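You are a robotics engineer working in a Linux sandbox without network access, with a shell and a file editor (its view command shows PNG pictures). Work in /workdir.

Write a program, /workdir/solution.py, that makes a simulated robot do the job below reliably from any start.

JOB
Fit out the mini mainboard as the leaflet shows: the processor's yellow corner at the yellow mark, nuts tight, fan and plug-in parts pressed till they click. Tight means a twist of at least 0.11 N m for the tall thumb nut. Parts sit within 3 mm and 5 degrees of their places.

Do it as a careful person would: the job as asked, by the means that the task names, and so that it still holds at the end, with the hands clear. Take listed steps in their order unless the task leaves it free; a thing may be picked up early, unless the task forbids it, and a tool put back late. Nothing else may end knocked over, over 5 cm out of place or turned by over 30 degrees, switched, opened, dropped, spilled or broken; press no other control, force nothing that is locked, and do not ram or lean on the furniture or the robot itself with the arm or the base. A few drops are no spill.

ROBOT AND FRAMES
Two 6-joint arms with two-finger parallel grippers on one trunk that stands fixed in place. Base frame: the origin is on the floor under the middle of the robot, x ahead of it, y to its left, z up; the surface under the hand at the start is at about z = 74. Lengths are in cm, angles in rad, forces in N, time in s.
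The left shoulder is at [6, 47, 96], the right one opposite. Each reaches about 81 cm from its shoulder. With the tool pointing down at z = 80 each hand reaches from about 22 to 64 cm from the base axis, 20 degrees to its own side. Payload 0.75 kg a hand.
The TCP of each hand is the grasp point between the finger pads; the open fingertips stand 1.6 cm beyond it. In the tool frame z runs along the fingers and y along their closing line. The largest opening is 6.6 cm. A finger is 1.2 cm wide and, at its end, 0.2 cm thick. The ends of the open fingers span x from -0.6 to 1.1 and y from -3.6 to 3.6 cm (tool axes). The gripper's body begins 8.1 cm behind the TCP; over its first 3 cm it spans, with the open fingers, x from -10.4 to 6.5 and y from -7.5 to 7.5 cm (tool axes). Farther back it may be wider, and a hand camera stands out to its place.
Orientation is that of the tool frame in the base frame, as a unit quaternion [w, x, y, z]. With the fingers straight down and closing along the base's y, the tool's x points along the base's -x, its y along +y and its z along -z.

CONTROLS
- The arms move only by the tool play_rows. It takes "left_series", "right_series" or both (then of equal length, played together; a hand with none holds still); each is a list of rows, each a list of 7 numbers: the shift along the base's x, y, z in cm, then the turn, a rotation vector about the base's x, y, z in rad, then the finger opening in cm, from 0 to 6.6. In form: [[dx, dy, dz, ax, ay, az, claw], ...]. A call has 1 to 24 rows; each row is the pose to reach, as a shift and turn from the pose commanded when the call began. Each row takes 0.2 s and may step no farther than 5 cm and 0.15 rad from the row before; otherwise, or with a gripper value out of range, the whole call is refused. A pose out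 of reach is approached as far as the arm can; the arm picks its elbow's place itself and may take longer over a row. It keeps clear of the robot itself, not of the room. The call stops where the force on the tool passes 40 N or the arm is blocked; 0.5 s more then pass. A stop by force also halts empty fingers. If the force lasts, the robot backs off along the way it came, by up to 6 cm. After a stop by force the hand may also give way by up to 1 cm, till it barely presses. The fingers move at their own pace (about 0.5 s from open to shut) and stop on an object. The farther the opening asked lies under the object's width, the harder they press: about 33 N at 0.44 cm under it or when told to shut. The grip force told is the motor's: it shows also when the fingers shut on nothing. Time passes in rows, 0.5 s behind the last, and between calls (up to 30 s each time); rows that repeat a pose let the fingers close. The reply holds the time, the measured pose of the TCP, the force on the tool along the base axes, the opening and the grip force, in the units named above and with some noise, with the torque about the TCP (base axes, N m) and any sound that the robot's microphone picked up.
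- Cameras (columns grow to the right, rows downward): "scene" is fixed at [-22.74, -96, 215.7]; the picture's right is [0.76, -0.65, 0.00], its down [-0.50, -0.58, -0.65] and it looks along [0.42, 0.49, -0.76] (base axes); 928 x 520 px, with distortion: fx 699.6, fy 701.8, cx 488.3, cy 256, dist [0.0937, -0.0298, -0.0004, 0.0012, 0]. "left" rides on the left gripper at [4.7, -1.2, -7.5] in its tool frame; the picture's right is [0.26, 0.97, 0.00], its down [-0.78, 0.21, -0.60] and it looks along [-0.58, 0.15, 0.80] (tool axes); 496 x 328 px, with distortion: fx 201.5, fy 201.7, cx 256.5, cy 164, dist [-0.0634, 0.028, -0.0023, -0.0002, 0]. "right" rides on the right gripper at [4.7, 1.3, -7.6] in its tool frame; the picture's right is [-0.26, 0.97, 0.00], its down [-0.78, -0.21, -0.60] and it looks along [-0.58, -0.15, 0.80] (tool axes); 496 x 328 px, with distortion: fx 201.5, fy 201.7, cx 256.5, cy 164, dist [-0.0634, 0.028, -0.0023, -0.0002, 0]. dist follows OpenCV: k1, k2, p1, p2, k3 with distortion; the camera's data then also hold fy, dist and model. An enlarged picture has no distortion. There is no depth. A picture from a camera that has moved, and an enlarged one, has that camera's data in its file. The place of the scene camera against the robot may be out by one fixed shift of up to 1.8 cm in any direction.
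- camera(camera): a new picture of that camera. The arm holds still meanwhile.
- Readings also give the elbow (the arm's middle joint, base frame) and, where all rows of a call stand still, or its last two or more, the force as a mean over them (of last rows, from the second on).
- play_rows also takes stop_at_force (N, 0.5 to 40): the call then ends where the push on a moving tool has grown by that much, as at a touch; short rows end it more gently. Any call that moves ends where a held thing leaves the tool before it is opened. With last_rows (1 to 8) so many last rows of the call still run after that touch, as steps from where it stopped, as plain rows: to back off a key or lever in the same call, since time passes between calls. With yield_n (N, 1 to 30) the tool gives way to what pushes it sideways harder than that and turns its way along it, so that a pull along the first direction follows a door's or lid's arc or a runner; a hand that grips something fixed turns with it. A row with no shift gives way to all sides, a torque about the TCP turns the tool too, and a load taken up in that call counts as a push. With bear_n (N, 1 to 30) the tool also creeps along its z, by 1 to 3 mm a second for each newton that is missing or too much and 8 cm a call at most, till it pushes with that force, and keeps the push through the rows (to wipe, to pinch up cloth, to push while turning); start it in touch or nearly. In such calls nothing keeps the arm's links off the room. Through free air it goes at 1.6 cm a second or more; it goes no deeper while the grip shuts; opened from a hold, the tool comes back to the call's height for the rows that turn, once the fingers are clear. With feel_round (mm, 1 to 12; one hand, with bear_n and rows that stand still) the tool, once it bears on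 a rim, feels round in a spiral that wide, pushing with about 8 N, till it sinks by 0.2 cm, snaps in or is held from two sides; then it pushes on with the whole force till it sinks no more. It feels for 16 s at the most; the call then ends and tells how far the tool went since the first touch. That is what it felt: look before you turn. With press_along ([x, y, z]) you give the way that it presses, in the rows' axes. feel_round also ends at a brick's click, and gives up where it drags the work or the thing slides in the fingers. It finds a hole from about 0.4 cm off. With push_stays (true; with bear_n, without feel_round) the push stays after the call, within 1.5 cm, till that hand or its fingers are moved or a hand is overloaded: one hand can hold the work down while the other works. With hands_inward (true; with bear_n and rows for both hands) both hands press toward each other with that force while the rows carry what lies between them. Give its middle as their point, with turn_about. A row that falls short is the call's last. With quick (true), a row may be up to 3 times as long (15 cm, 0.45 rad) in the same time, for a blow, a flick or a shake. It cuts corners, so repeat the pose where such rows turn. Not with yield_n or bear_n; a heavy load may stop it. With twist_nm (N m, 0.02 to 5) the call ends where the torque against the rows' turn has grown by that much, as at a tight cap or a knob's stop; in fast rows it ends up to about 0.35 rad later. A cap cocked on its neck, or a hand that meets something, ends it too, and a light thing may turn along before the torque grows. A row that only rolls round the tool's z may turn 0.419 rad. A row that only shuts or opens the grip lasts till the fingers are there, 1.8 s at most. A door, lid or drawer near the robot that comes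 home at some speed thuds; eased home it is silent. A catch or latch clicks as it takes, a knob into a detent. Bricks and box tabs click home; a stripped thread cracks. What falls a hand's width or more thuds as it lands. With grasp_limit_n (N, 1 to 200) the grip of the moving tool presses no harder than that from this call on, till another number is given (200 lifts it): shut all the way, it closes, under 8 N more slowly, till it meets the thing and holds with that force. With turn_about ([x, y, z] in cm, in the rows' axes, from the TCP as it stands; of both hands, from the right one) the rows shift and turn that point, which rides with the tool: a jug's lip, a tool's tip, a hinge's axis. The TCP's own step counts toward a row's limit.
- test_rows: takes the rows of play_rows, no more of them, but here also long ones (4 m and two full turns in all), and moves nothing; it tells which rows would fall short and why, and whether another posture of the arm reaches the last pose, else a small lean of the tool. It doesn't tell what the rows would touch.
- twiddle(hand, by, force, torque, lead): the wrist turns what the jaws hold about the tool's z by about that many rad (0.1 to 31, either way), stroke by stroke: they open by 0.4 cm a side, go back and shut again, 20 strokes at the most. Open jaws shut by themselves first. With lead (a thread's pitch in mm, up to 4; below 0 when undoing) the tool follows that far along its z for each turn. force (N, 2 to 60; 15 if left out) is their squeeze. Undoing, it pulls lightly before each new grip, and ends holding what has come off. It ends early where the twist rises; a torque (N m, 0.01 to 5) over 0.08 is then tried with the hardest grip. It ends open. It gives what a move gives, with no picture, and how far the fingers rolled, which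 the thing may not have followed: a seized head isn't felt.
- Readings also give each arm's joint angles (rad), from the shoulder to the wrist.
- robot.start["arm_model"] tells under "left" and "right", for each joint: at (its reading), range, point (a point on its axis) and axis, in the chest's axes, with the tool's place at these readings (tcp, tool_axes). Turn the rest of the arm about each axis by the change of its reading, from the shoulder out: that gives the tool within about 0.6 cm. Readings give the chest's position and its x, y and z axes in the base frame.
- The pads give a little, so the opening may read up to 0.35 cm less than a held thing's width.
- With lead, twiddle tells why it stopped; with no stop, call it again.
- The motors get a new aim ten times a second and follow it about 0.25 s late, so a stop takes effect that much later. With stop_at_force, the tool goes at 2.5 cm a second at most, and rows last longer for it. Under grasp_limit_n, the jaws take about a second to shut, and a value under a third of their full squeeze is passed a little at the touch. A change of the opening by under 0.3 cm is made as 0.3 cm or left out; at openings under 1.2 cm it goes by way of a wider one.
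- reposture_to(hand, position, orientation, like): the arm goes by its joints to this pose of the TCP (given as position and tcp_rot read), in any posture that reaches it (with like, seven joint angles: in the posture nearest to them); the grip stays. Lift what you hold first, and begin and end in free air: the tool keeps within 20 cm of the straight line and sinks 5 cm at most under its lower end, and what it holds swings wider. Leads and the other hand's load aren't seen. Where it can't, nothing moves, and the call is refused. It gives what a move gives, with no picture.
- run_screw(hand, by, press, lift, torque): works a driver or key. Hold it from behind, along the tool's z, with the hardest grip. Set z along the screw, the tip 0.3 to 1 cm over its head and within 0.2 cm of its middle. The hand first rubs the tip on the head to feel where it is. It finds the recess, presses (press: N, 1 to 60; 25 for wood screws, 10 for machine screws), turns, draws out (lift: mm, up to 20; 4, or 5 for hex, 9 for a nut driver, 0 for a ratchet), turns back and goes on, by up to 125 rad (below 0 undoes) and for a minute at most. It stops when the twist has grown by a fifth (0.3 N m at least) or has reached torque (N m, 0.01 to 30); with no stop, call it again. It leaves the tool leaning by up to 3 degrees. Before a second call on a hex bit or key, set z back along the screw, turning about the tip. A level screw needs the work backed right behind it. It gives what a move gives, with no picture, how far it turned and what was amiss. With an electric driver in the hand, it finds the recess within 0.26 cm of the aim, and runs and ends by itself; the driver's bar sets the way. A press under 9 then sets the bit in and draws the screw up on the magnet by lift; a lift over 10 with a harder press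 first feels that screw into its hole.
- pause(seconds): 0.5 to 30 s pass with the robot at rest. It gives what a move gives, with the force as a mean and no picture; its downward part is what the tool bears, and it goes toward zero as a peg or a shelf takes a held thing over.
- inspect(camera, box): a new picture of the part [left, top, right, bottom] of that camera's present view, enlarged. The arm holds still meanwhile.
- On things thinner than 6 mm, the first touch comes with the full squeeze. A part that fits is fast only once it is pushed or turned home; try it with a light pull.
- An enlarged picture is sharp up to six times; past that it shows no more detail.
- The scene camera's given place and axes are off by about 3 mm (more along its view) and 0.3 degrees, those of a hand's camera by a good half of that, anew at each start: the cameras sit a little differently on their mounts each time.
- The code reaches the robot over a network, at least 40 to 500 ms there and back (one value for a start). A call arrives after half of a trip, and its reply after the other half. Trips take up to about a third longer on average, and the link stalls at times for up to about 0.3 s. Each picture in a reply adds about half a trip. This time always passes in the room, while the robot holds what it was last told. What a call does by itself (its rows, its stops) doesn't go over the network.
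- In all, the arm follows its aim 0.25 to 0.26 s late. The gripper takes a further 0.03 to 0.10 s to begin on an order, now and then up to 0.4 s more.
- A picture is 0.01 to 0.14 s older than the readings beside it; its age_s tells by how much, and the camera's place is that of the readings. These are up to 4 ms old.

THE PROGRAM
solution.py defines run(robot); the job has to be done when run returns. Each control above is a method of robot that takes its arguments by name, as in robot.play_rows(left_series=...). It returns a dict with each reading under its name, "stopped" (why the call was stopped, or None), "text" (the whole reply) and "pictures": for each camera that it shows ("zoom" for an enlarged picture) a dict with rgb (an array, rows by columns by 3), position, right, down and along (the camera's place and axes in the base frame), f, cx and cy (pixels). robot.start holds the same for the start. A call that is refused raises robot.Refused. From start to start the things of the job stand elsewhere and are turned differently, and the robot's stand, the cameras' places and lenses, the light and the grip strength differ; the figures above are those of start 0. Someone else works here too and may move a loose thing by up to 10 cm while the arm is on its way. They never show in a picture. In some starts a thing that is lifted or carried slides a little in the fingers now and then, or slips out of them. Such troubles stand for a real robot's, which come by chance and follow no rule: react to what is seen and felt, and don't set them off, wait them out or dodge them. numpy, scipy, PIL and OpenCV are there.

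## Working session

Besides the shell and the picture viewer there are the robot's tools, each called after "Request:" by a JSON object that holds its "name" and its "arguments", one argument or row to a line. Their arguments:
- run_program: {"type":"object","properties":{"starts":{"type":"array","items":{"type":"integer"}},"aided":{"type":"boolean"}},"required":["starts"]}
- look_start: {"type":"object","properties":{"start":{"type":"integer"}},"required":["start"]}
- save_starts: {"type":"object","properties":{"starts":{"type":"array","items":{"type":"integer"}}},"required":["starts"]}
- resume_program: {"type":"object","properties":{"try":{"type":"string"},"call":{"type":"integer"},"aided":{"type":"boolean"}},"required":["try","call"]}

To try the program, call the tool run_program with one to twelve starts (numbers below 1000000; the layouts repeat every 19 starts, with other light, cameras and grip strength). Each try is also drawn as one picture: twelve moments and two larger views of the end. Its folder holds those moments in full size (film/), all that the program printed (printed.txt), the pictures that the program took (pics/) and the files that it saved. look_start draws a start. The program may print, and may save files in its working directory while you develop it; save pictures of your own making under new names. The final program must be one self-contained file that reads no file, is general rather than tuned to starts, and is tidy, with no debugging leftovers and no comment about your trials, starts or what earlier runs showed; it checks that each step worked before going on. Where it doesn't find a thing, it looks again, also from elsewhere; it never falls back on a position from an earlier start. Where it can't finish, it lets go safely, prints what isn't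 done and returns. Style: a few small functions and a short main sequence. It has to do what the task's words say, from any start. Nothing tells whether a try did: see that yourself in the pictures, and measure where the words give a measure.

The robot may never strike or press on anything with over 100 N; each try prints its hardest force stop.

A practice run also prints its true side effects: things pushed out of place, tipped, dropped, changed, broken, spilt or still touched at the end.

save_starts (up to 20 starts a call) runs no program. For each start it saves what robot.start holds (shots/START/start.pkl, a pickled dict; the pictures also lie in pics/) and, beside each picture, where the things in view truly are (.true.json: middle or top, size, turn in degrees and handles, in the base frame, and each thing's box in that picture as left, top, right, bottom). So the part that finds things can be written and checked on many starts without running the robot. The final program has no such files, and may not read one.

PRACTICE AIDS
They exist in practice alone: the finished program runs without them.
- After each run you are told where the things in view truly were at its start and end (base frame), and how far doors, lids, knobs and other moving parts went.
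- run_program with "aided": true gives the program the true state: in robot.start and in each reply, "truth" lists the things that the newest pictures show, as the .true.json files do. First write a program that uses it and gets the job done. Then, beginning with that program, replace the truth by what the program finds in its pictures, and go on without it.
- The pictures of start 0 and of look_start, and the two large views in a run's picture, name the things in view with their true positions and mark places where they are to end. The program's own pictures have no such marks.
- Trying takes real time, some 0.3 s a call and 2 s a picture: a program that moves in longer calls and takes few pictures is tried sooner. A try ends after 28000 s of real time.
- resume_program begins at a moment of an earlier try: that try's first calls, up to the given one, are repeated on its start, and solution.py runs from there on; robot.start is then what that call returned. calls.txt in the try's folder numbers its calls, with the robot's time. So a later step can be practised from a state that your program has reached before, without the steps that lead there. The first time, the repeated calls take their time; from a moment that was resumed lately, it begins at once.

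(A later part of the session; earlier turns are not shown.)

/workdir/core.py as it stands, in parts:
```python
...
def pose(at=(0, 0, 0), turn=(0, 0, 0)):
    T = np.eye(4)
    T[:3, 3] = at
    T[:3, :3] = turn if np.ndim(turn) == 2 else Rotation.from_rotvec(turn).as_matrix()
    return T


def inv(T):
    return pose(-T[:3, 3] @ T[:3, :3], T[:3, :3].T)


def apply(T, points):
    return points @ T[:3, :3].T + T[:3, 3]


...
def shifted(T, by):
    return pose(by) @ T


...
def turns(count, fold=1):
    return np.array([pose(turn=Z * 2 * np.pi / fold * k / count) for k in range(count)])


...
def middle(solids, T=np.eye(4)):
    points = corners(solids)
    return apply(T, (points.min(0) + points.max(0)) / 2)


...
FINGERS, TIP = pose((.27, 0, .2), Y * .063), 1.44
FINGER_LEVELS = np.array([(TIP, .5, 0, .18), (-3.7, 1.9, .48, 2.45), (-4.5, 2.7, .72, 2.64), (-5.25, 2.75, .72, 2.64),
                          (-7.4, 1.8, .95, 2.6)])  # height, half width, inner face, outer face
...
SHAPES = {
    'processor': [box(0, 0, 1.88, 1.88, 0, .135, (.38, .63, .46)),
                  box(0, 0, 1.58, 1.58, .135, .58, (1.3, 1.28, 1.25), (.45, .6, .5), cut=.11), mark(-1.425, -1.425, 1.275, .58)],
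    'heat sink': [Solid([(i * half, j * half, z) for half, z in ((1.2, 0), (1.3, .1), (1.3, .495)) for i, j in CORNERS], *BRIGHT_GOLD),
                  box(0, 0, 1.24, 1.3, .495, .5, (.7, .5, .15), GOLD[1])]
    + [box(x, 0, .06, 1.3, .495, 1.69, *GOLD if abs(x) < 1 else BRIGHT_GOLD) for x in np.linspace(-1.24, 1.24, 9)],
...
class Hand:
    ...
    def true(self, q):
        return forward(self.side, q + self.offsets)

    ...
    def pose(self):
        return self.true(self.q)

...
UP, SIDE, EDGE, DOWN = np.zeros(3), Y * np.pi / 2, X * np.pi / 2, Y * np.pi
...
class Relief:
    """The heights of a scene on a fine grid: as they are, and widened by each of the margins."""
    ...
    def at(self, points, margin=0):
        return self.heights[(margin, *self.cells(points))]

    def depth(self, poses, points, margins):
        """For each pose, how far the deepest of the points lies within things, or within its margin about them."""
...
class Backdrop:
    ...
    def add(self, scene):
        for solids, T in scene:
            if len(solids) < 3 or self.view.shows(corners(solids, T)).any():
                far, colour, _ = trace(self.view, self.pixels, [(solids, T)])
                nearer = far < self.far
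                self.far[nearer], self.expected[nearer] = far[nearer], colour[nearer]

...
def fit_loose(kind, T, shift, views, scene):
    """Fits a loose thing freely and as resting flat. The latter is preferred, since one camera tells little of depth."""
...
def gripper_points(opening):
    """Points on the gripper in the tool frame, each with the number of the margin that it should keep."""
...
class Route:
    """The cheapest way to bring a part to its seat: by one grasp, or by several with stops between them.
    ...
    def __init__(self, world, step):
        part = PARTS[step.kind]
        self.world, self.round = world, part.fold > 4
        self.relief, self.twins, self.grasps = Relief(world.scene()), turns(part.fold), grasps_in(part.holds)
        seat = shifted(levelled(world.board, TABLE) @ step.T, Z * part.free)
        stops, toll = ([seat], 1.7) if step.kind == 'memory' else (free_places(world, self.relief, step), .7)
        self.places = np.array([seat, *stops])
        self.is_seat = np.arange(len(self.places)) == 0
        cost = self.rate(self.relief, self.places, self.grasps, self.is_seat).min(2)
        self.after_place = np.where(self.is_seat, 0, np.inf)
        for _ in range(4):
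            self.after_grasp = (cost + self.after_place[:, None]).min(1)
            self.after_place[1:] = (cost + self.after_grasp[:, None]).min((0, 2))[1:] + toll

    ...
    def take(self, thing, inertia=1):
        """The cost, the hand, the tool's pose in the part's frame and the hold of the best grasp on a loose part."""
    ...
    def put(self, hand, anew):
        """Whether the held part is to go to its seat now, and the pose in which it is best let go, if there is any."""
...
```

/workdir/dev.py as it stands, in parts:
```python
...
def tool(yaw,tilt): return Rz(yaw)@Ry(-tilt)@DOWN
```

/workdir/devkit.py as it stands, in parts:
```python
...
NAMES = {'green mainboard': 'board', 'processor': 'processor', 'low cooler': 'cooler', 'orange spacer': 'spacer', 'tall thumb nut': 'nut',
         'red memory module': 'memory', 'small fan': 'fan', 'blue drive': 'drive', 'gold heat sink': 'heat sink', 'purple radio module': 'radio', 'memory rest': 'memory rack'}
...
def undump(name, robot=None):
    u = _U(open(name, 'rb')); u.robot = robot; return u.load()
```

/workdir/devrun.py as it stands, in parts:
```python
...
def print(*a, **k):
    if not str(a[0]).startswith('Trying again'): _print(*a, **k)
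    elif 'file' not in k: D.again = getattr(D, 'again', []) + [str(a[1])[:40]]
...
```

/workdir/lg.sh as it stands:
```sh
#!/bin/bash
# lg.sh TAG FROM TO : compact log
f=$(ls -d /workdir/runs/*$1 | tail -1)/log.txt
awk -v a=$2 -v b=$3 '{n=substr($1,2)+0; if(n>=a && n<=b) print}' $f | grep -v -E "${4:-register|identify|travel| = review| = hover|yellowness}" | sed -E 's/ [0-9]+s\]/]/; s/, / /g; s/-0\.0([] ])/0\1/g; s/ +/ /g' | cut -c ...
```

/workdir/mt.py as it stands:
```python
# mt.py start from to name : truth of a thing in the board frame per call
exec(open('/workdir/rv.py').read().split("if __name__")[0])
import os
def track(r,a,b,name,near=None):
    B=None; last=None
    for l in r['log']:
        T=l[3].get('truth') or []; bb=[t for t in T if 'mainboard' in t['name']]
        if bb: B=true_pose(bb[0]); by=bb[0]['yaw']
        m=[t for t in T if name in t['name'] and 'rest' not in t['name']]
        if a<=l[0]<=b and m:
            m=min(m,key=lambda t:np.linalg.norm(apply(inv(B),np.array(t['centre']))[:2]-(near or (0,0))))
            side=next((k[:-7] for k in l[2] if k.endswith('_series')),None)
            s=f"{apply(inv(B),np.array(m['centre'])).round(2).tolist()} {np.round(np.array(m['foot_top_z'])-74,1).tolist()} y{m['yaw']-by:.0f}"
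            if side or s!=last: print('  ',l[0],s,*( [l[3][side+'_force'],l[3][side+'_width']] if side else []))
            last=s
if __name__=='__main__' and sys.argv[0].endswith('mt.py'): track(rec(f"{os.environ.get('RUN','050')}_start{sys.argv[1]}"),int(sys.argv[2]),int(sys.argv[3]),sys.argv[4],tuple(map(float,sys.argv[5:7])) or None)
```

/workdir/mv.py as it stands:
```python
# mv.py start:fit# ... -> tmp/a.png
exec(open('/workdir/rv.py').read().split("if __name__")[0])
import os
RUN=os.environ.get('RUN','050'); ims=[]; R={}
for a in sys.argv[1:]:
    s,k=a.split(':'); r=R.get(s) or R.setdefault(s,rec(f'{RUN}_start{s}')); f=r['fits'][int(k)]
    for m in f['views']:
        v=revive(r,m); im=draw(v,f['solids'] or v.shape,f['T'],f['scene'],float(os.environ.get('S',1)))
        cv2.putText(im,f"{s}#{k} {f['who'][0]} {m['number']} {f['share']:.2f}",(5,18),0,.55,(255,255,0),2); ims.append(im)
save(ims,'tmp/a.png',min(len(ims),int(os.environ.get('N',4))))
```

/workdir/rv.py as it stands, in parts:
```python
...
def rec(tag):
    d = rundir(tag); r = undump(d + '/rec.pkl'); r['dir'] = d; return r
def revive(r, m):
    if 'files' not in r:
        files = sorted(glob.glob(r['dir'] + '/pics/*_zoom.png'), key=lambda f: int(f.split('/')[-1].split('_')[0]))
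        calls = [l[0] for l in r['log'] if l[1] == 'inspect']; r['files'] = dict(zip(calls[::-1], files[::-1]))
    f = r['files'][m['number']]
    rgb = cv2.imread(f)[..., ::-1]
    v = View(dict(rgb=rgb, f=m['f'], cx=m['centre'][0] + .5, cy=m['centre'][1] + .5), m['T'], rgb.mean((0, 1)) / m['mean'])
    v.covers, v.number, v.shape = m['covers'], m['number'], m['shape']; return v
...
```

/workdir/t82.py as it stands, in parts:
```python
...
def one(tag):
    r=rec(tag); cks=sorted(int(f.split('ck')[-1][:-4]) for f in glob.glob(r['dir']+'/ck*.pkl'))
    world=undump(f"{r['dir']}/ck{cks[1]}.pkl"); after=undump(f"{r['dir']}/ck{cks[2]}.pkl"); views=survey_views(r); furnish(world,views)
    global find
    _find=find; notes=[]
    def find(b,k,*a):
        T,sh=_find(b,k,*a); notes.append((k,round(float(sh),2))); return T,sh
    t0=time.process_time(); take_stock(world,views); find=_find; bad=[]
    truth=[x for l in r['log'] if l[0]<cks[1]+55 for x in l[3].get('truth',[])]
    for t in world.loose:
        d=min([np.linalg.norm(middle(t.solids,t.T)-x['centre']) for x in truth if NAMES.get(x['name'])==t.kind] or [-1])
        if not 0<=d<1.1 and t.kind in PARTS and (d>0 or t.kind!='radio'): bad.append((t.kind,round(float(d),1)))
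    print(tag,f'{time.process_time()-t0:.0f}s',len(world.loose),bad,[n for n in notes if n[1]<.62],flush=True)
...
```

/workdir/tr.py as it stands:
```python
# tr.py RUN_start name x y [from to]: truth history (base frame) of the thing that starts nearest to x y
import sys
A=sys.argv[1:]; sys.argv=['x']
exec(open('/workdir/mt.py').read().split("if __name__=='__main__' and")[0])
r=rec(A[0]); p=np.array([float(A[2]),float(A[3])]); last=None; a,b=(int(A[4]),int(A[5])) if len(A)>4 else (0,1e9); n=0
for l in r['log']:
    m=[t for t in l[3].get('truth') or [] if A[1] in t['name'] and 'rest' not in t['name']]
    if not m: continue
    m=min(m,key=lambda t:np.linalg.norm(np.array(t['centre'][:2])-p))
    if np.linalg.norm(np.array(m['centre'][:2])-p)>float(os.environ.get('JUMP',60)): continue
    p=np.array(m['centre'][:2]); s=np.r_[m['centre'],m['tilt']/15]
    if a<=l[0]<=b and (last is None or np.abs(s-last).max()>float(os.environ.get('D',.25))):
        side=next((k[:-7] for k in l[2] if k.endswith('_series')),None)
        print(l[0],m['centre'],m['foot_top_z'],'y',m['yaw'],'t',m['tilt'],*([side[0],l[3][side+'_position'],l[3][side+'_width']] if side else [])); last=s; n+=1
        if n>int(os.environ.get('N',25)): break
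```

```bash
cd /workdir; export RUN=063; ./lg.sh 063_start117 748 792 "register|identify|by_fins|= review|fit_loose (mem|peg|cool|fan|sta)" | cut -c1-140 | head -40; cat q.py; python3 q.py 117:770:772; python3 tr.py 063_start117 'tall thumb nut' 24 -15 | head -12
```

```text
[748] settle right <57.07 -34.44 75.98 y-171 t5> 0.090 -> [-0.074 -0.062 -0.104]
[749] grip right 0 -> 1.85 33.2
[750] = fetch right
[750] put right False -> (False <23.00 -15.25 74.99 y0 t90>)
[750] lay_down right <23.00 -15.25 74.99 y0 t90>
[752] travel right <25.47 -15.25 77.79 y-0 t3> -> None
[753] fit#444 fit_about nut [753] share 0.88 moved [-0.05 0.01 0.1] [0.0 0.1 0]
[756] settle right <25.52 -15.26 76.69 y0 t3> 0.150 -> [0.084 0.125 0.131]
[758] push [0 0 -2.0] moved [0.03 0.01 0.04] [-15.12 -14.4 1.06] slant 0 read [-1.0 -2.7 1.5] 
[759] grip right 2.75 -> 2.76 0.1
[760] let_go right -> nut
[760] fetch nut
[760] hover nut
[761] travel right <29.13 -15.16 81.88 y-0 t48> -> None
[762] grip right 4.97 -> 4.93 0.1
[762] review right nut
[763] fit#450 fit_about nut [763] share 0.96 moved [0.19 0.07 -0.06] [-0.3 1.8 1.5]
[764] fit#451 fit_loose nut [763 764] share 0.87 moved [0.02 0.01 0.02] [0.5 0.3 -1.1]
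[764] fit#452 fit_loose nut [763 764] share 0.86 moved [0.03 0 0] [0.1 0.4 0]
[764] = hover (right nut <-1.01 -0.00 3.34 y0 t41>)
[765] grip right 3.27 -> 3.25 0.0
[769] settle right <26.77 -15.09 78.42 y0 t49> 0.200 -> [0.053 -0.034 -0.047]
[770] fit#453 fit_loose nut [764 770] share 0.72 moved [-0.05 0.0 0.01] [-0.3 1.7 2.3]
[770] fit#454 fit_loose nut [764 770] share 0.73 moved [0.04 0 -0.01] [0.3 0.4 0.0]
[770] fit#455 fetch nut [770] share 0.68 moved [-0.01 0.01 0.0] [0 0.0 0.0]
[770] straddle right <26.76 -15.12 75.97 y3 t49> 1.339
[771] !! straddle Setback the fingers didn't get down
[771] withdraw 
[772] push [0.0 0.0 0.0] moved [0.09 -0.1 0.15] read [-0.4 0.3 1.0] 
[773] grip left 7.23 -> 6.61 0.0
[774] push [0.0 0.0 0.0] moved [0.16 0.04 0.06] read [1.3 -0.1 1.9] 
[775] grip right 4.15 -> 4.17 0.1
[778] travel right <27.00 -38.00 102.00 y180 t11> -> None
[779] fetch nut
[779] hover nut
[781] travel right <29.40 -15.23 81.76 y3 t49> -> None
[782] grip right 4.97 -> 4.93 0.0
[782] review right nut
[783] fit#461 fit_about nut [783] share 0.87 moved [-0.04 0 0.0] [-0.6 1.5 -1.8]
[784] fit#462 fit_loose nut [783 784] share 0.81 moved [0 0.01 0] [0.5 0.1 -0.1]
exec(open('/workdir/rv.py').read().split("if __name__")[0])
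import os
RUN=os.environ.get('RUN','050')
for a in sys.argv[1:]:
    s,*ns=a.split(':'); r=rec(f'{RUN}_start{s}')
    for l in r['log']:
        if str(l[0]) in ns:
            d=l[3]; side=next((k[:-7] for k in l[2] if k.endswith('_series')),l[2].get('hand','right'))
            print(s,l[0],l[1],side,d.get(side+'_position'),d.get(side+'_force'),d.get(side+'_joint angles'),d.get(side+'_width'), (d.get('extra') or extra(d) if 'text' in d else '')[:400])
117 770 inspect right None None None None 3.80 times; it has an f, cx and cy of its own
117 772 play_rows left [26.95, 38.18, 101.87] [-0.4, 0.3, 1.0] [0.503, -0.543, 0.0, 2.224, -0.124, 1.302, 0.492] 6.33 left joints allow a turn about the tool's z of: [3.491, -2.443] | hardest press of base, trunk or arm so far: 39 N | stops so far: 1
1 [43.4, -16.9, 75.0] [74.0, 76.0] y -93.0 t 90
```

```bash
cd /workdir; export RUN=063; python3 q.py 117:769:771:791:1110:1127; python3 - <<'E'
exec(open('/workdir/rv.py').read().split("if __name__")[0])
r=rec('063_start117'); H={h.side:h for h in r['world'].hands}
for p in r['plays']:
    if p['n'] in (769,771,790,791,1108,1110,1127,880,881,882):
        h=H[p['side']]; print(p['n'],p['who'],'want',h.true(p['path'][-1])[:3,3].round(2),'miss',(h.true(p['q'])-h.true(p['path'][-1]))[:3,3].round(2),((p['q']-p['path'][-1])*1e3).round(0),'trim',(p['trim']*1e3).round(0),'q',p['q'].round(2))
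print(H['right'].offsets.round(3), r['world'].table[:3,3])
E
python3 mv.py 117:455 117:453
```

```text
117 769 play_rows right [26.35, -15.68, 77.64] [-0.3, -0.1, 1.9] [0.759, 0.827, 0.0, 1.499, 0.454, 1.524, -2.674] 3.25 right joints allow a turn about the tool's z of: [5.585, -0.349] | hardest press of base, trunk or arm so far: 39 N | stops so far: 1
117 771 play_rows right [26.08, -15.41, 77.28] [-3.8, -4.6, 21.2] [0.757, 0.84, 0.0, 1.501, 0.48, 1.517, -2.717] 3.29 right joints allow a turn about the tool's z of: [5.76, -0.175] | hardest press of base, trunk or arm so far: 39 N | stops so far: 1
117 791 play_rows right [26.19, -15.47, 77.04] [-6.5, -6.6, 19.4] [0.763, 0.85, 0.0, 1.485, 0.461, 1.525, -2.704] 3.33 right joints allow a turn about the tool's z of: [5.76, -0.175] | hardest press of base, trunk or arm so far: 39 N | stops so far: 1
117 1110 play_rows right [24.26, -14.93, 76.44] [-1.2, 0.8, 9.7] [0.702, 0.52, 0.0, 2.204, 1.269, 0.73, 0.438] 3.6 right joints allow a turn about the tool's z of: [2.618, -3.491] | hardest press of base, trunk or arm so far: 39 N | stops so far: 1
117 1127 play_rows right [24.57, -14.8, 76.7] [-2.0, 2.0, 15.5] [0.693, 0.557, 0.0, 2.089, 1.045, 0.845, 0.752] 2.76 right joints allow a turn about the tool's z of: [2.269, -3.665] | hardest press of base, trunk or arm so far: 39 N | stops so far: 1
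769 go want [ 26.77 -15.09  78.42] miss [ 0.05 -0.03 -0.05] [-1.  0.  0. -0. -2. -1.] trim [ 1. -2.  6.  1. -2. -1.] q [ 0.76  0.83  1.5   0.45  1.52 -2.67]
771 go want [ 26.76 -15.12  76.76] miss [-0.15  0.29  1.27] [  5. -20.  -5.   7.  32.  13.] trim [ 1. -2.  6.  1. -2. -1.] q [ 0.76  0.84  1.5   0.48  1.52 -2.72]
791 go want [ 26.74 -15.08  76.74] miss [-0.07  0.18  1.04] [  3. -18.  -3.   3.  24.  15.] trim [ 0.  0.  3.  1. -2. -2.] q [ 0.76  0.85  1.49  0.46  1.53 -2.7 ]
881 go want [ 26.59 -15.16  76.88] miss [ 0.26 -0.04  0.09] [-3. -2. -4. -5.  1. -1.] trim [0. 0. 0. 0. 0. 0.] q [ 0.77  0.75  1.63  0.44  1.31 -2.74]
882 go want [ 26.59 -15.16  76.05] miss [ 0.04 -0.07  0.11] [-0. -3.  0. -5.  2.  3.] trim [0. 0. 0. 0. 0. 0.] q [ 0.78  0.77  1.63  0.44  1.29 -2.74]
1108 go want [ 25.88 -15.37  78.08] miss [0.2  0.07 0.13] [-2. -1. -5. -4.  3.  6.] trim [0. 0. 0. 0. 0. 0.] q [0.68 0.49 2.16 1.1  0.78 0.65]
1110 go want [ 25.83 -15.36  76.41] miss [-0.04  0.52  0.6 ] [ 10. -14.  -2.   7.   3.  -5.] trim [0. 0. 0. 0. 0. 0.] q [0.7  0.52 2.21 1.27 0.73 0.44]
1127 go want [ 25.94 -15.36  76.44] miss [-0.01  0.83  0.92] [ 12. -15. -14.   2.  18.   3.] trim [1. 1. 1. 0. 1. 3.] q [0.69 0.56 2.09 1.04 0.85 0.76]
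[-0.04 -0.01  0.    0.08  0.    0.03] [20.75 -3.25 74.  ]
```

View /workdir/tmp/a.png

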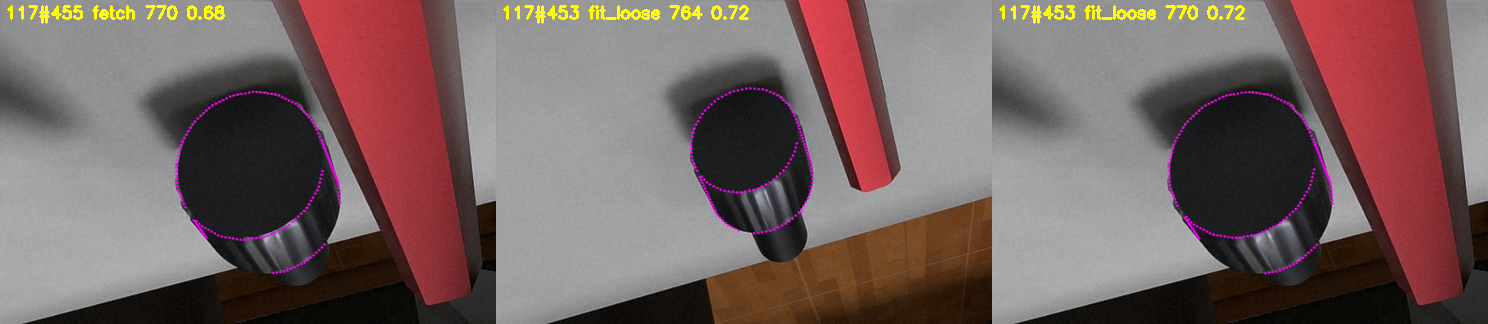

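```bash
cd /workdir; cat > t83.py <<'E'
exec(open('/workdir/rv.py').read().split("if __name__")[0])
r=rec('063_start117'); H={h.side:h for h in r['world'].hands}
def dense(opening):
    depths = TIP - np.arange(0,8.8,.2)
    half, inner, outer = (np.interp(-depths, -FINGER_LEVELS[:, 0], FINGER_LEVELS[:, k]) for k in (1, 2, 3))
    return apply(FINGERS,np.vstack([np.c_[u * half, side * (y + opening / 2), depths] for u in np.linspace(-1, 1, 21) for y in (inner, (inner+outer)/2, outer) for side in (-1, 1)]))
for n in 771,791,809,881,1110,1127:
    p=[p for p in r['plays'] if p['n']==n][0]; h=H[p['side']]; f=[f for f in r['fits'] if f['n']<=n][-1]
    relief=Relief(f['scene']); T=h.true(p['path'][-1]); T=np.array([h.true(p['q']),shifted(T,-Z*.79)]); w=h.width=3.27
    pts,m=gripper_points(w)
    print(n,'within',relief.depth(T,pts,0).round(2),'near',relief.depth(T,pts,m).round(2),'dense',relief.depth(T,dense(w),0).round(2),'m-1',relief.depth(T,pts,m-1).round(2))
    P=apply(T[0],np.vstack([dense(w),pts])); d=relief.at(P)-P[:,2]; print('    at',apply(inv(T[0]),P[d.argmax()]).round(1),P[d.argmax()].round(1))
print([(t['name'],t['centre']) for l in r['log'] if 755<l[0]<775 for t in l[3].get('truth',[]) if 'memory' in t['name']][:12])
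E
python3 t83.py; grep -E "memory" runs/063_start117/log.txt | awk '{n=substr($1,2)+0; if(n>700&&n<900)print}' | head -5 | cut -c1-200
```

```text
771 within [-2.26 -0.19] near [-1.73  0.2 ] dense [-2.26 -0.19] m-1 [-2.26 -0.19]
    at [0.9 1.8 1.6] [ 25.9 -16.6  76.3]
791 within [-2.03 -0.2 ] near [-1.59  0.17] dense [-2.03 -0.2 ] m-1 [-2.03 -0.2 ]
    at [0.9 1.8 1.6] [ 26.  -16.7  76. ]
809 within [-1.82 -0.17] near [-1.37  0.38] dense [-1.82 -0.17] m-1 [-1.82 -0.17]
    at [ 0.9 -1.8  1.6] [ 26.1 -12.8  75.8]
881 within [-1.05 -0.18] near [-1.05 -0.18] dense [-1.05 -0.18] m-1 [-1.05 -0.18]
    at [0.9 1.8 1.6] [ 26.5 -16.9  75.1]
1110 within [-1.49 -0.12] near [-1.49 -0.12] dense [-1.49 -0.12] m-1 [-1.49 -0.12]
    at [-0.1 -1.8  1.7] [ 23.8 -14.8  75.5]
1127 within [-1.91 -0.15] near [-1.91 -0.15] dense [-1.91 -0.15] m-1 [-1.91 -0.15]
    at [-0.1  1.8  1.7] [ 26.9 -12.8  75.9]
[('red memory module', [34.6, -16.6, 76.2]), ('red memory module', [34.9, -20.8, 76.2]), ('red memory module', [34.6, -16.6, 76.2]), ('red memory module', [34.9, -20.8, 76.2]), ('red memory module', [34.6, -16.6, 76.2]), ('red memory module', [34.9, -20.8, 76.2]), ('red memory module', [34.6, -16.6, 76.2]), ('red memory module', [34.9, -20.8, 76.2]), ('red memory module', [34.6, -16.6, 76.2]), ('red memory module', [34.9, -20.8, 76.2]), ('red memory module', [34.6, -16.6, 76.2]), ('red memory module', [34.9, -20.8, 76.2])]
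[763 1258s]    fit#446 fit_loose memory [763] share 0.48 moved [0.16, -0.07, -0.28] [-1.4, 0.5, 10.4]
[763 1258s]    fit#447 fit_loose memory [763] share 0.32 moved [0.04, 0.07, -0.01] [-0.1, 0.1, 0.5]
[763 1258s]    fit#448 fit_loose memory rack [763] share 0.29 moved [-0.09, -0.14, 0.07] [0.0, -0.0, 1.9]
[763 1258s]    fit#449 fit_loose memory rack [763] share 0.30 moved [-0.07, -0.01, 0.01] [0.1, -0.0, -0.1]
[783 1294s]    fit#457 fit_loose memory [783] share 0.43 moved [0.16, -0.07, -0.29] [-1.6, 0.5, 8.3]
```

```bash
cd /workdir; cat tr.py; python3 tr.py 063_start117 'red memory module' 33 -16 | head -20; python3 tr.py 063_start117 'nut' 24 -15 | head -20
```

```text
# tr.py RUN_start name x y [from to]: truth history (base frame) of the thing that starts nearest to x y
import sys
A=sys.argv[1:]; sys.argv=['x']
exec(open('/workdir/mt.py').read().split("if __name__=='__main__' and")[0])
r=rec(A[0]); p=np.array([float(A[2]),float(A[3])]); last=None; a,b=(int(A[4]),int(A[5])) if len(A)>4 else (0,1e9); n=0
for l in r['log']:
    m=[t for t in l[3].get('truth') or [] if A[1] in t['name'] and 'rest' not in t['name']]
    if not m: continue
    m=min(m,key=lambda t:np.linalg.norm(np.array(t['centre'][:2])-p))
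    if np.linalg.norm(np.array(m['centre'][:2])-p)>float(os.environ.get('JUMP',60)): continue
    p=np.array(m['centre'][:2]); s=np.r_[m['centre'],m['tilt']/15]
    if a<=l[0]<=b and (last is None or np.abs(s-last).max()>float(os.environ.get('D',.25))):
        side=next((k[:-7] for k in l[2] if k.endswith('_series')),None)
        print(l[0],m['centre'],m['foot_top_z'],'y',m['yaw'],'t',m['tilt'],*([side[0],l[3][side+'_position'],l[3][side+'_width']] if side else [])); last=s; n+=1
        if n>int(os.environ.get('N',25)): break
1 [32.8, -16.2, 76.2] [74.6, 77.9] y -86.0 t 0
175 [34.6, -16.8, 76.3] [74.6, 78.0] y -85.0 t 11 r [27.52, -4.98, 90.46] 4.27
177 [34.6, -16.6, 76.2] [74.6, 77.9] y -85.0 t 0 r [27.45, -4.95, 90.57] 4.3
771 [34.5, -16.4, 76.5] [74.4, 78.7] y -86.0 t 7 r [26.08, -15.41, 77.28] 3.29
775 [34.7, -16.5, 76.2] [74.6, 77.9] y -86.0 t 0 r [26.26, -15.34, 77.34] 4.17
793 [35.0, -16.3, 76.2] [74.6, 77.9] y -87.0 t 1 r [26.27, -15.45, 77.08] 3.25
809 [35.0, -16.1, 76.2] [74.6, 77.9] y -87.0 t 7 r [26.36, -15.11, 76.81] 3.67
812 [35.1, -16.3, 76.2] [74.6, 77.9] y -87.0 t 0 r [26.43, -15.04, 76.85] 4.55
845 [35.2, -16.1, 76.2] [74.6, 77.9] y -87.0 t 7 r [26.32, -14.96, 76.74] 3.67
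848 [35.3, -16.2, 76.2] [74.6, 77.9] y -87.0 t 0 r [26.4, -14.9, 76.74] 4.55
1110 [35.2, -15.8, 76.9] [74.4, 79.4] y -88.0 t 13 r [24.26, -14.93, 76.44] 3.6
1111 [35.1, -15.7, 77.4] [74.2, 80.6] y -88.0 t 18 l [27.09, 38.23, 101.76] 6.61
1112 [35.4, -16.2, 76.2] [74.6, 77.9] y -87.0 t 0 r [24.18, -14.91, 76.31] 3.64
1127 [35.2, -15.8, 76.9] [74.3, 79.6] y -89.0 t 17 r [24.57, -14.8, 76.7] 2.76
1129 [35.5, -16.2, 76.2] [74.6, 77.9] y -88.0 t 0 r [24.56, -14.74, 76.73] 2.83
1142 [35.4, -15.9, 76.8] [74.4, 79.2] y -87.0 t 10 r [24.34, -15.1, 76.45] 3.6
1143 [35.4, -15.9, 77.1] [74.3, 79.8] y -87.0 t 13 l [27.15, 38.11, 101.84] 6.61
1145 [35.8, -15.9, 76.9] [74.4, 79.4] y -88.0 t 11 r [24.26, -15.06, 76.4] 4.51
1146 [35.9, -16.0, 76.6] [74.5, 78.7] y -88.0 t 8
1147 [35.9, -16.2, 76.2] [74.6, 77.9] y -89.0 t 0 r [27.6, -38.47, 102.0] 4.51
1 [43.4, -16.9, 75.0] [74.0, 76.0] y -93.0 t 90
```

```bash
cd /workdir; export RUN=063; ./lg.sh 063_start117 158 182 "register|by_fins|fit_loose|identify" | cut -c1-150; python3 q.py 117:171:172:173:174:175:176 | cut -c1-150;  python3 tr.py 063_start117 'heat sink' 53 -38 | head
```

```text
[158] = review 
[158] = hover (right heat sink <-0.26 0.00 -0.26 y-0 t4>)
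[159] grip right 4.3 -> 4.3 0.1
[161] settle right <54.20 -39.14 78.46 y178 t4> 0.200 -> [0.015 -0.045 0.003]
[162] fit#89 fetch heat sink [162] share 0.69 moved [0.01 -0.01 0.01] [0.0 0 0.0]
[162] straddle right <54.09 -39.16 76.00 y178 t4> 1.401
[164] settle right <54.09 -39.16 76.00 y178 t4> 0.090 -> [-0.024 -0.033 -0.048]
[165] grip right 0 -> 2.48 32.9
[166] = fetch right
[166] put right False -> (False None)
[166] hand_over right
[166] meeting right -> (<29.75 -3.25 91.00 y-152 t55> <0.45 0.59 2.13 y-89 t15>)
[168] travel right <29.75 -3.25 91.00 y-152 t55> -> None
[169] grip left 4.4 -> 4.38 0.2
[170] travel left <26.39 1.64 98.13 y120 t41> -> None
[171] settle left <28.15 -1.10 94.34 y120 t41> 0.150 -> [-0.009 0.063 -0.058]
[173] grip left 0 -> 2.52 32.7
[174] grip right 4.28 -> 4.27 0.0
[175] ** the right wrist leant on something up to 39 N | hardest press of base trunk or arm so far: 39 N | stops so far: 1 | stopped in row 7 (right h
[175] !! hand_over Setback the right arm was stopped: stopped in row 7 (right hand): the arm was blocked (forearm on something outside); the commanded
[175] withdraw 
[176] push [0.0 0.0 0.0] moved [0.03 -0.03 0.08] [-8.48 -2.62 17.29] slant 47.1 read [2.0 -2.1 -0.6] 
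[177] push [0.0 0.0 0.0] moved [-0.07 0.03 0.11] read [3.4 0.4 -7.8] 
[178] grip right 5.2 -> 5.21 0.2
[182] travel right <27.00 -38.00 102.00 y180 t11> -> None
117 171 play_rows left [27.7, -1.09, 94.02] [-1.1, 2.9, 0.2] [1.197, 0.265, 0.0, 1.796, -0.34, 0.412, 0.368] 4.38 left joints allow a turn about the t
117 172 play_rows left [28.26, -2.31, 92.48] [-1.1, 3.4, 0.5] [1.196, 0.328, 0.0, 1.758, -0.354, 0.387, 0.38] 4.38 left joints allow a turn about the 
117 173 play_rows left [28.37, -2.34, 92.52] [-0.8, 3.2, -0.2] [1.194, 0.328, 0.0, 1.756, -0.354, 0.387, 0.386] 2.52 left joints allow a turn about th
117 174 play_rows right [27.11, -2.68, 90.26] [-0.4, -1.6, 0.6] [0.782, 1.042, 0.0, 1.609, 2.014, 1.981, -1.07] 4.27 right joints allow a turn about t
117 175 play_rows right [27.52, -4.98, 90.46] [2.3, 0.3, -2.3] [0.737, 1.058, 0.0, 1.564, 1.897, 2.063, -1.112] 4.27 right joints allow a turn about t
117 176 play_rows left [28.4, -2.37, 92.6] [2.0, -2.1, -0.6] [1.196, 0.33, 0.0, 1.751, -0.363, 0.394, 0.396] 2.52 left joints allow a turn about the t
1 [53.8, -38.9, 74.8] [74.0, 75.7] y -92.0 t 0
166 [54.0, -38.8, 79.0] [78.2, 79.9] y -91.0 t 0 r [54.4, -38.55, 80.03] 2.48
167 [28.7, -2.8, 99.1] [97.5, 100.7] y 121.0 t 124 r [27.19, -2.54, 97.66] 2.48
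168 [28.7, -2.8, 91.7] [90.1, 93.3] y 121.0 t 124 r [27.16, -2.68, 90.31] 2.48
179 [28.6, -2.8, 94.7] [93.2, 96.3] y 121.0 t 125 l [28.26, -2.35, 95.6] 2.52
180 [28.6, -2.8, 96.4] [94.9, 98.0] y 121.0 t 125
181 [28.3, -3.3, 98.3] [96.7, 99.8] y 122.0 t 122 r [19.94, -18.48, 100.01] 5.21
184 [35.1, 27.8, 76.8] [75.9, 77.7] y 121.0 t 178 l [35.57, 27.54, 77.99] 2.52
185 [34.9, 28.0, 75.6] [74.8, 76.5] y 121.0 t 179 l [35.36, 27.68, 76.87] 2.52
186 [34.9, 28.1, 76.5] [75.6, 77.4] y 121.0 t 179 l [35.4, 27.75, 77.68] 2.52
```

```bash
cd /workdir; export RUN=063; grep -h -E "hand_over|leant" runs/063_*/log.txt | wc -l; grep -E "hand_over|leant|put .*None" runs/063_*/log.txt | sed -E 's/runs.063_start//; s/log.txt//' | cut -c1-110; ls runs/063_start117/ck*; cat > t84.py <<'E'
exec(open('/workdir/rv.py').read().split("if __name__")[0])
r=rec('063_start117')
cks=sorted(int(f.split('ck')[-1][:-4]) for f in glob.glob(r['dir']+'/ck*.pkl'))
for n in 160,1170:
    w=undump(f"{r['dir']}/ck{max(c for c in cks if c<n)}.pkl"); step=w.due[0]; route=Route(w,step); print(step.kind,len(route.places),'after_grasp',route.after_grasp.min(1).round(2),np.isfinite(route.after_grasp).sum(1),'places',np.isfinite(route.after_place).sum(),route.after_place[1:].min())
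    thing=[t for t in w.loose if t.kind==step.kind][0]; c,hand,tool,hold=route.take(thing); print(c,hand.side,tool.round(2))
    thing.T=inv(tool); thing.hold=hold; hand.held=thing; w.loose.remove(thing); print(Route(w,step).put(hand,False))
E
python3 t84.py
```

```text
9
117/:[166 248s] put right False -> (False None)
117/:[166 248s] hand_over right
117/:[175 273s]  ** the right wrist leant on something, up to 39 N | hardest press of base, trunk or arm so fa
117/:[175 273s]  !! hand_over Setback the right arm was stopped: stopped in row 7 (right hand): the arm was bl
117/:[203 332s] put left False -> (False None)
117/:[203 332s] hand_over left
117/:[1175 2029s] put left False -> (False None)
117/:[1175 2029s] hand_over left
117/:[1180 2050s]  ** the right wrist leant on something, up to 43 N | hardest press of base, trunk or arm so 
117/:[1187 2066s] put left True -> (False None)
117/:[1187 2066s] hand_over left
129/:[275 396s] put right False -> (False None)
129/:[275 396s] hand_over right
129/:[329 524s] put left False -> (False None)
129/:[329 524s] hand_over left
runs/063_start117/ck0.pkl
runs/063_start117/ck1072.pkl
runs/063_start117/ck1165.pkl
runs/063_start117/ck1261.pkl
runs/063_start117/ck1442.pkl
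runs/063_start117/ck152.pkl
runs/063_start117/ck1551.pkl
runs/063_start117/ck276.pkl
runs/063_start117/ck334.pkl
runs/063_start117/ck405.pkl
runs/063_start117/ck442.pkl
runs/063_start117/ck478.pkl
runs/063_start117/ck512.pkl
runs/063_start117/ck546.pkl
runs/063_start117/ck58.pkl
runs/063_start117/ck582.pkl
runs/063_start117/ck728.pkl
runs/063_start117/ck833.pkl
heat sink 107 after_grasp [0.09 0.01] [48 48] places 107 0.7175544163369236
4.298519589331752 right [[ 1.    0.   -0.06 -0.26]
 [-0.    1.    0.    0.  ]
 [ 0.06 -0.    1.   -0.26]
 [ 0.    0.    0.    1.  ]]
(False, None)
fan 49 after_grasp [0.04 0.16] [24 24] places 49 0.7464145506101377
4.372106911777155 left [[ 0.   -1.   -0.   -0.  ]
 [ 1.    0.   -0.06 -0.26]
 [ 0.06 -0.    1.   -0.55]
 [ 0.    0.    0.    1.  ]]
(False, None)
```

```bash
cd /workdir; cat > t85.py <<'E'
# UP vs DOWN shares in the close views of identify
exec(open('/workdir/rv.py').read().split("if __name__")[0])
from multiprocessing import Pool
def one(tag):
    r=rec(tag); out=[]; seen=set()
    for k,f in enumerate(r['fits']):
        kind=f['kind']
        if f['who'][:2]==['fit_loose','identify'] and f['n'] not in seen and kind not in ('nut','spacer','memory') and abs(f['start'][2,2])>.9:
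            seen.add(f['n'])
            if not tag.startswith('063') and f['start'][2,2]>0: continue
            S=SHAPES[kind]; c=middle(S,f['start']); views=[revive(r,m) for m in f['views']]
            t=[x for l in r['log'] if f['n']-6<l[0]<f['n']+2 for x in l[3].get('truth',[]) if NAMES.get(x['name'])==kind]
            res={}
            for flip in 0,1:
                T=f['start']@pose(middle(S),Y*np.pi*flip)@pose(-middle(S))
                res[T[2,2]>0]=max(fit_loose(kind,T@turn,.2,views,f['scene'])[1] for turn in turns(4)[:{'processor':4,'heat sink':2,'cooler':2}.get(kind,1)])
            out.append((kind,t[-1]['tilt'] if t else -1,f['start'][2,2]>0,round(res[True],2),round(res[False],2),tag,k))
    return out
R=sum(Pool(2).map(one,[d.split('/')[-1] for p in sys.argv[1:] for d in glob.glob(f'/workdir/runs/{p}_start*')],1),[])
for kind in sorted({x[0] for x in R}):
    print(kind,'believed up:',' '.join(f"{x[3]*100:.0f}/{x[4]*100:.0f}{'!'*(x[1]>30)}" for x in R if x[0]==kind and x[2]))
    print('    believed down:',[(x[1],float(x[3]),float(x[4]),x[5][:3]+x[5][9:]) for x in R if x[0]==kind and not x[2]])
E
time python3 t85.py 061 062 063
```

```text
cooler believed up: 72/42 71/47 72/50 71/48 75/37 75/37 76/48 71/51 70/54 76/49 70/57 71/56 73/42 73/45 67/41 67/45 72/41 71/40 75/55 81/58 74/45 74/42
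    believed down: [(180, 0.28, 0.72, '06133'), (180, 0.23, 0.73, '06133')]
drive believed up: 95/55 87/34 94/33 89/51 90/46 87/54 85/47 84/74 82/32 92/67 91/22 88/67 80/18 91/43 87/53
    believed down: [(180, 0.2, 1.0, '06124'), (174, 0.02, 0.48, '06224')]
fan believed up: 100/100 100/99 100/100 99/99 100/100! 100/100 99/97 100/100 100/100 99/97 100/100 100/96
    believed down: [(0, 0.99, 0.96, '063117')]
heat sink believed up: 82/87 96/84 91/61 88/52 70/70 78/68 71/84 52/70 52/82 54/68 56/82 84/38 84/78 93/88 57/50 82/48 86/54 95/87 85/73 94/84
    believed down: [(0, 0.76, 0.44, '06130'), (180, 0.33, 1.0, '06234'), (180, 0.31, 0.62, '06234'), (180, 0.27, 0.66, '06234'), (180, 0.26, 0.63, '06234'), (180, 0.3, 0.74, '06230'), (180, 0.19, 0.67, '06230'), (180, 0.32, 0.73, '06230'), (0, 0.7, 0.71, '063117'), (-1, 0.24, 0.63, '063117'), (0, 0.91, 0.77, '063129'), (-1, 0.53, 1.0, '063129'), (-1, 0.26, 0.64, '063129'), (0, 0.57, 0.54, '063123'), (0, 0.88, 0.55, '063121'), (0, 0.85, 0.69, '063131')]
processor believed up: 97/63 99/75 93/64 96/82 98/73 93/86 86/55 95/67 99/99 98/77 99/95 100/82 95/45 94/70 96/89 99/95
    believed down: [(180, 0.28, 0.98, '06127'), (180, 0.32, 0.89, '06128'), (180, 0.29, 1.0, '06128'), (180, 0.29, 1.0, '06227'), (8, 0.34, 1.0, '063129'), (8, 0.34, 0.6, '063129')]
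radio believed up: 98/91 89/75 87/69 89/80 97/90 89/81 93/53 94/95 92/83 97/92 88/73 91/82 81/57 84/80 71/47 72/53 93/87 96/88 94/94 92/82 79/66
    believed down: []
real	3m26.807s
user	6m47.285s
sys	0m2.203s
```

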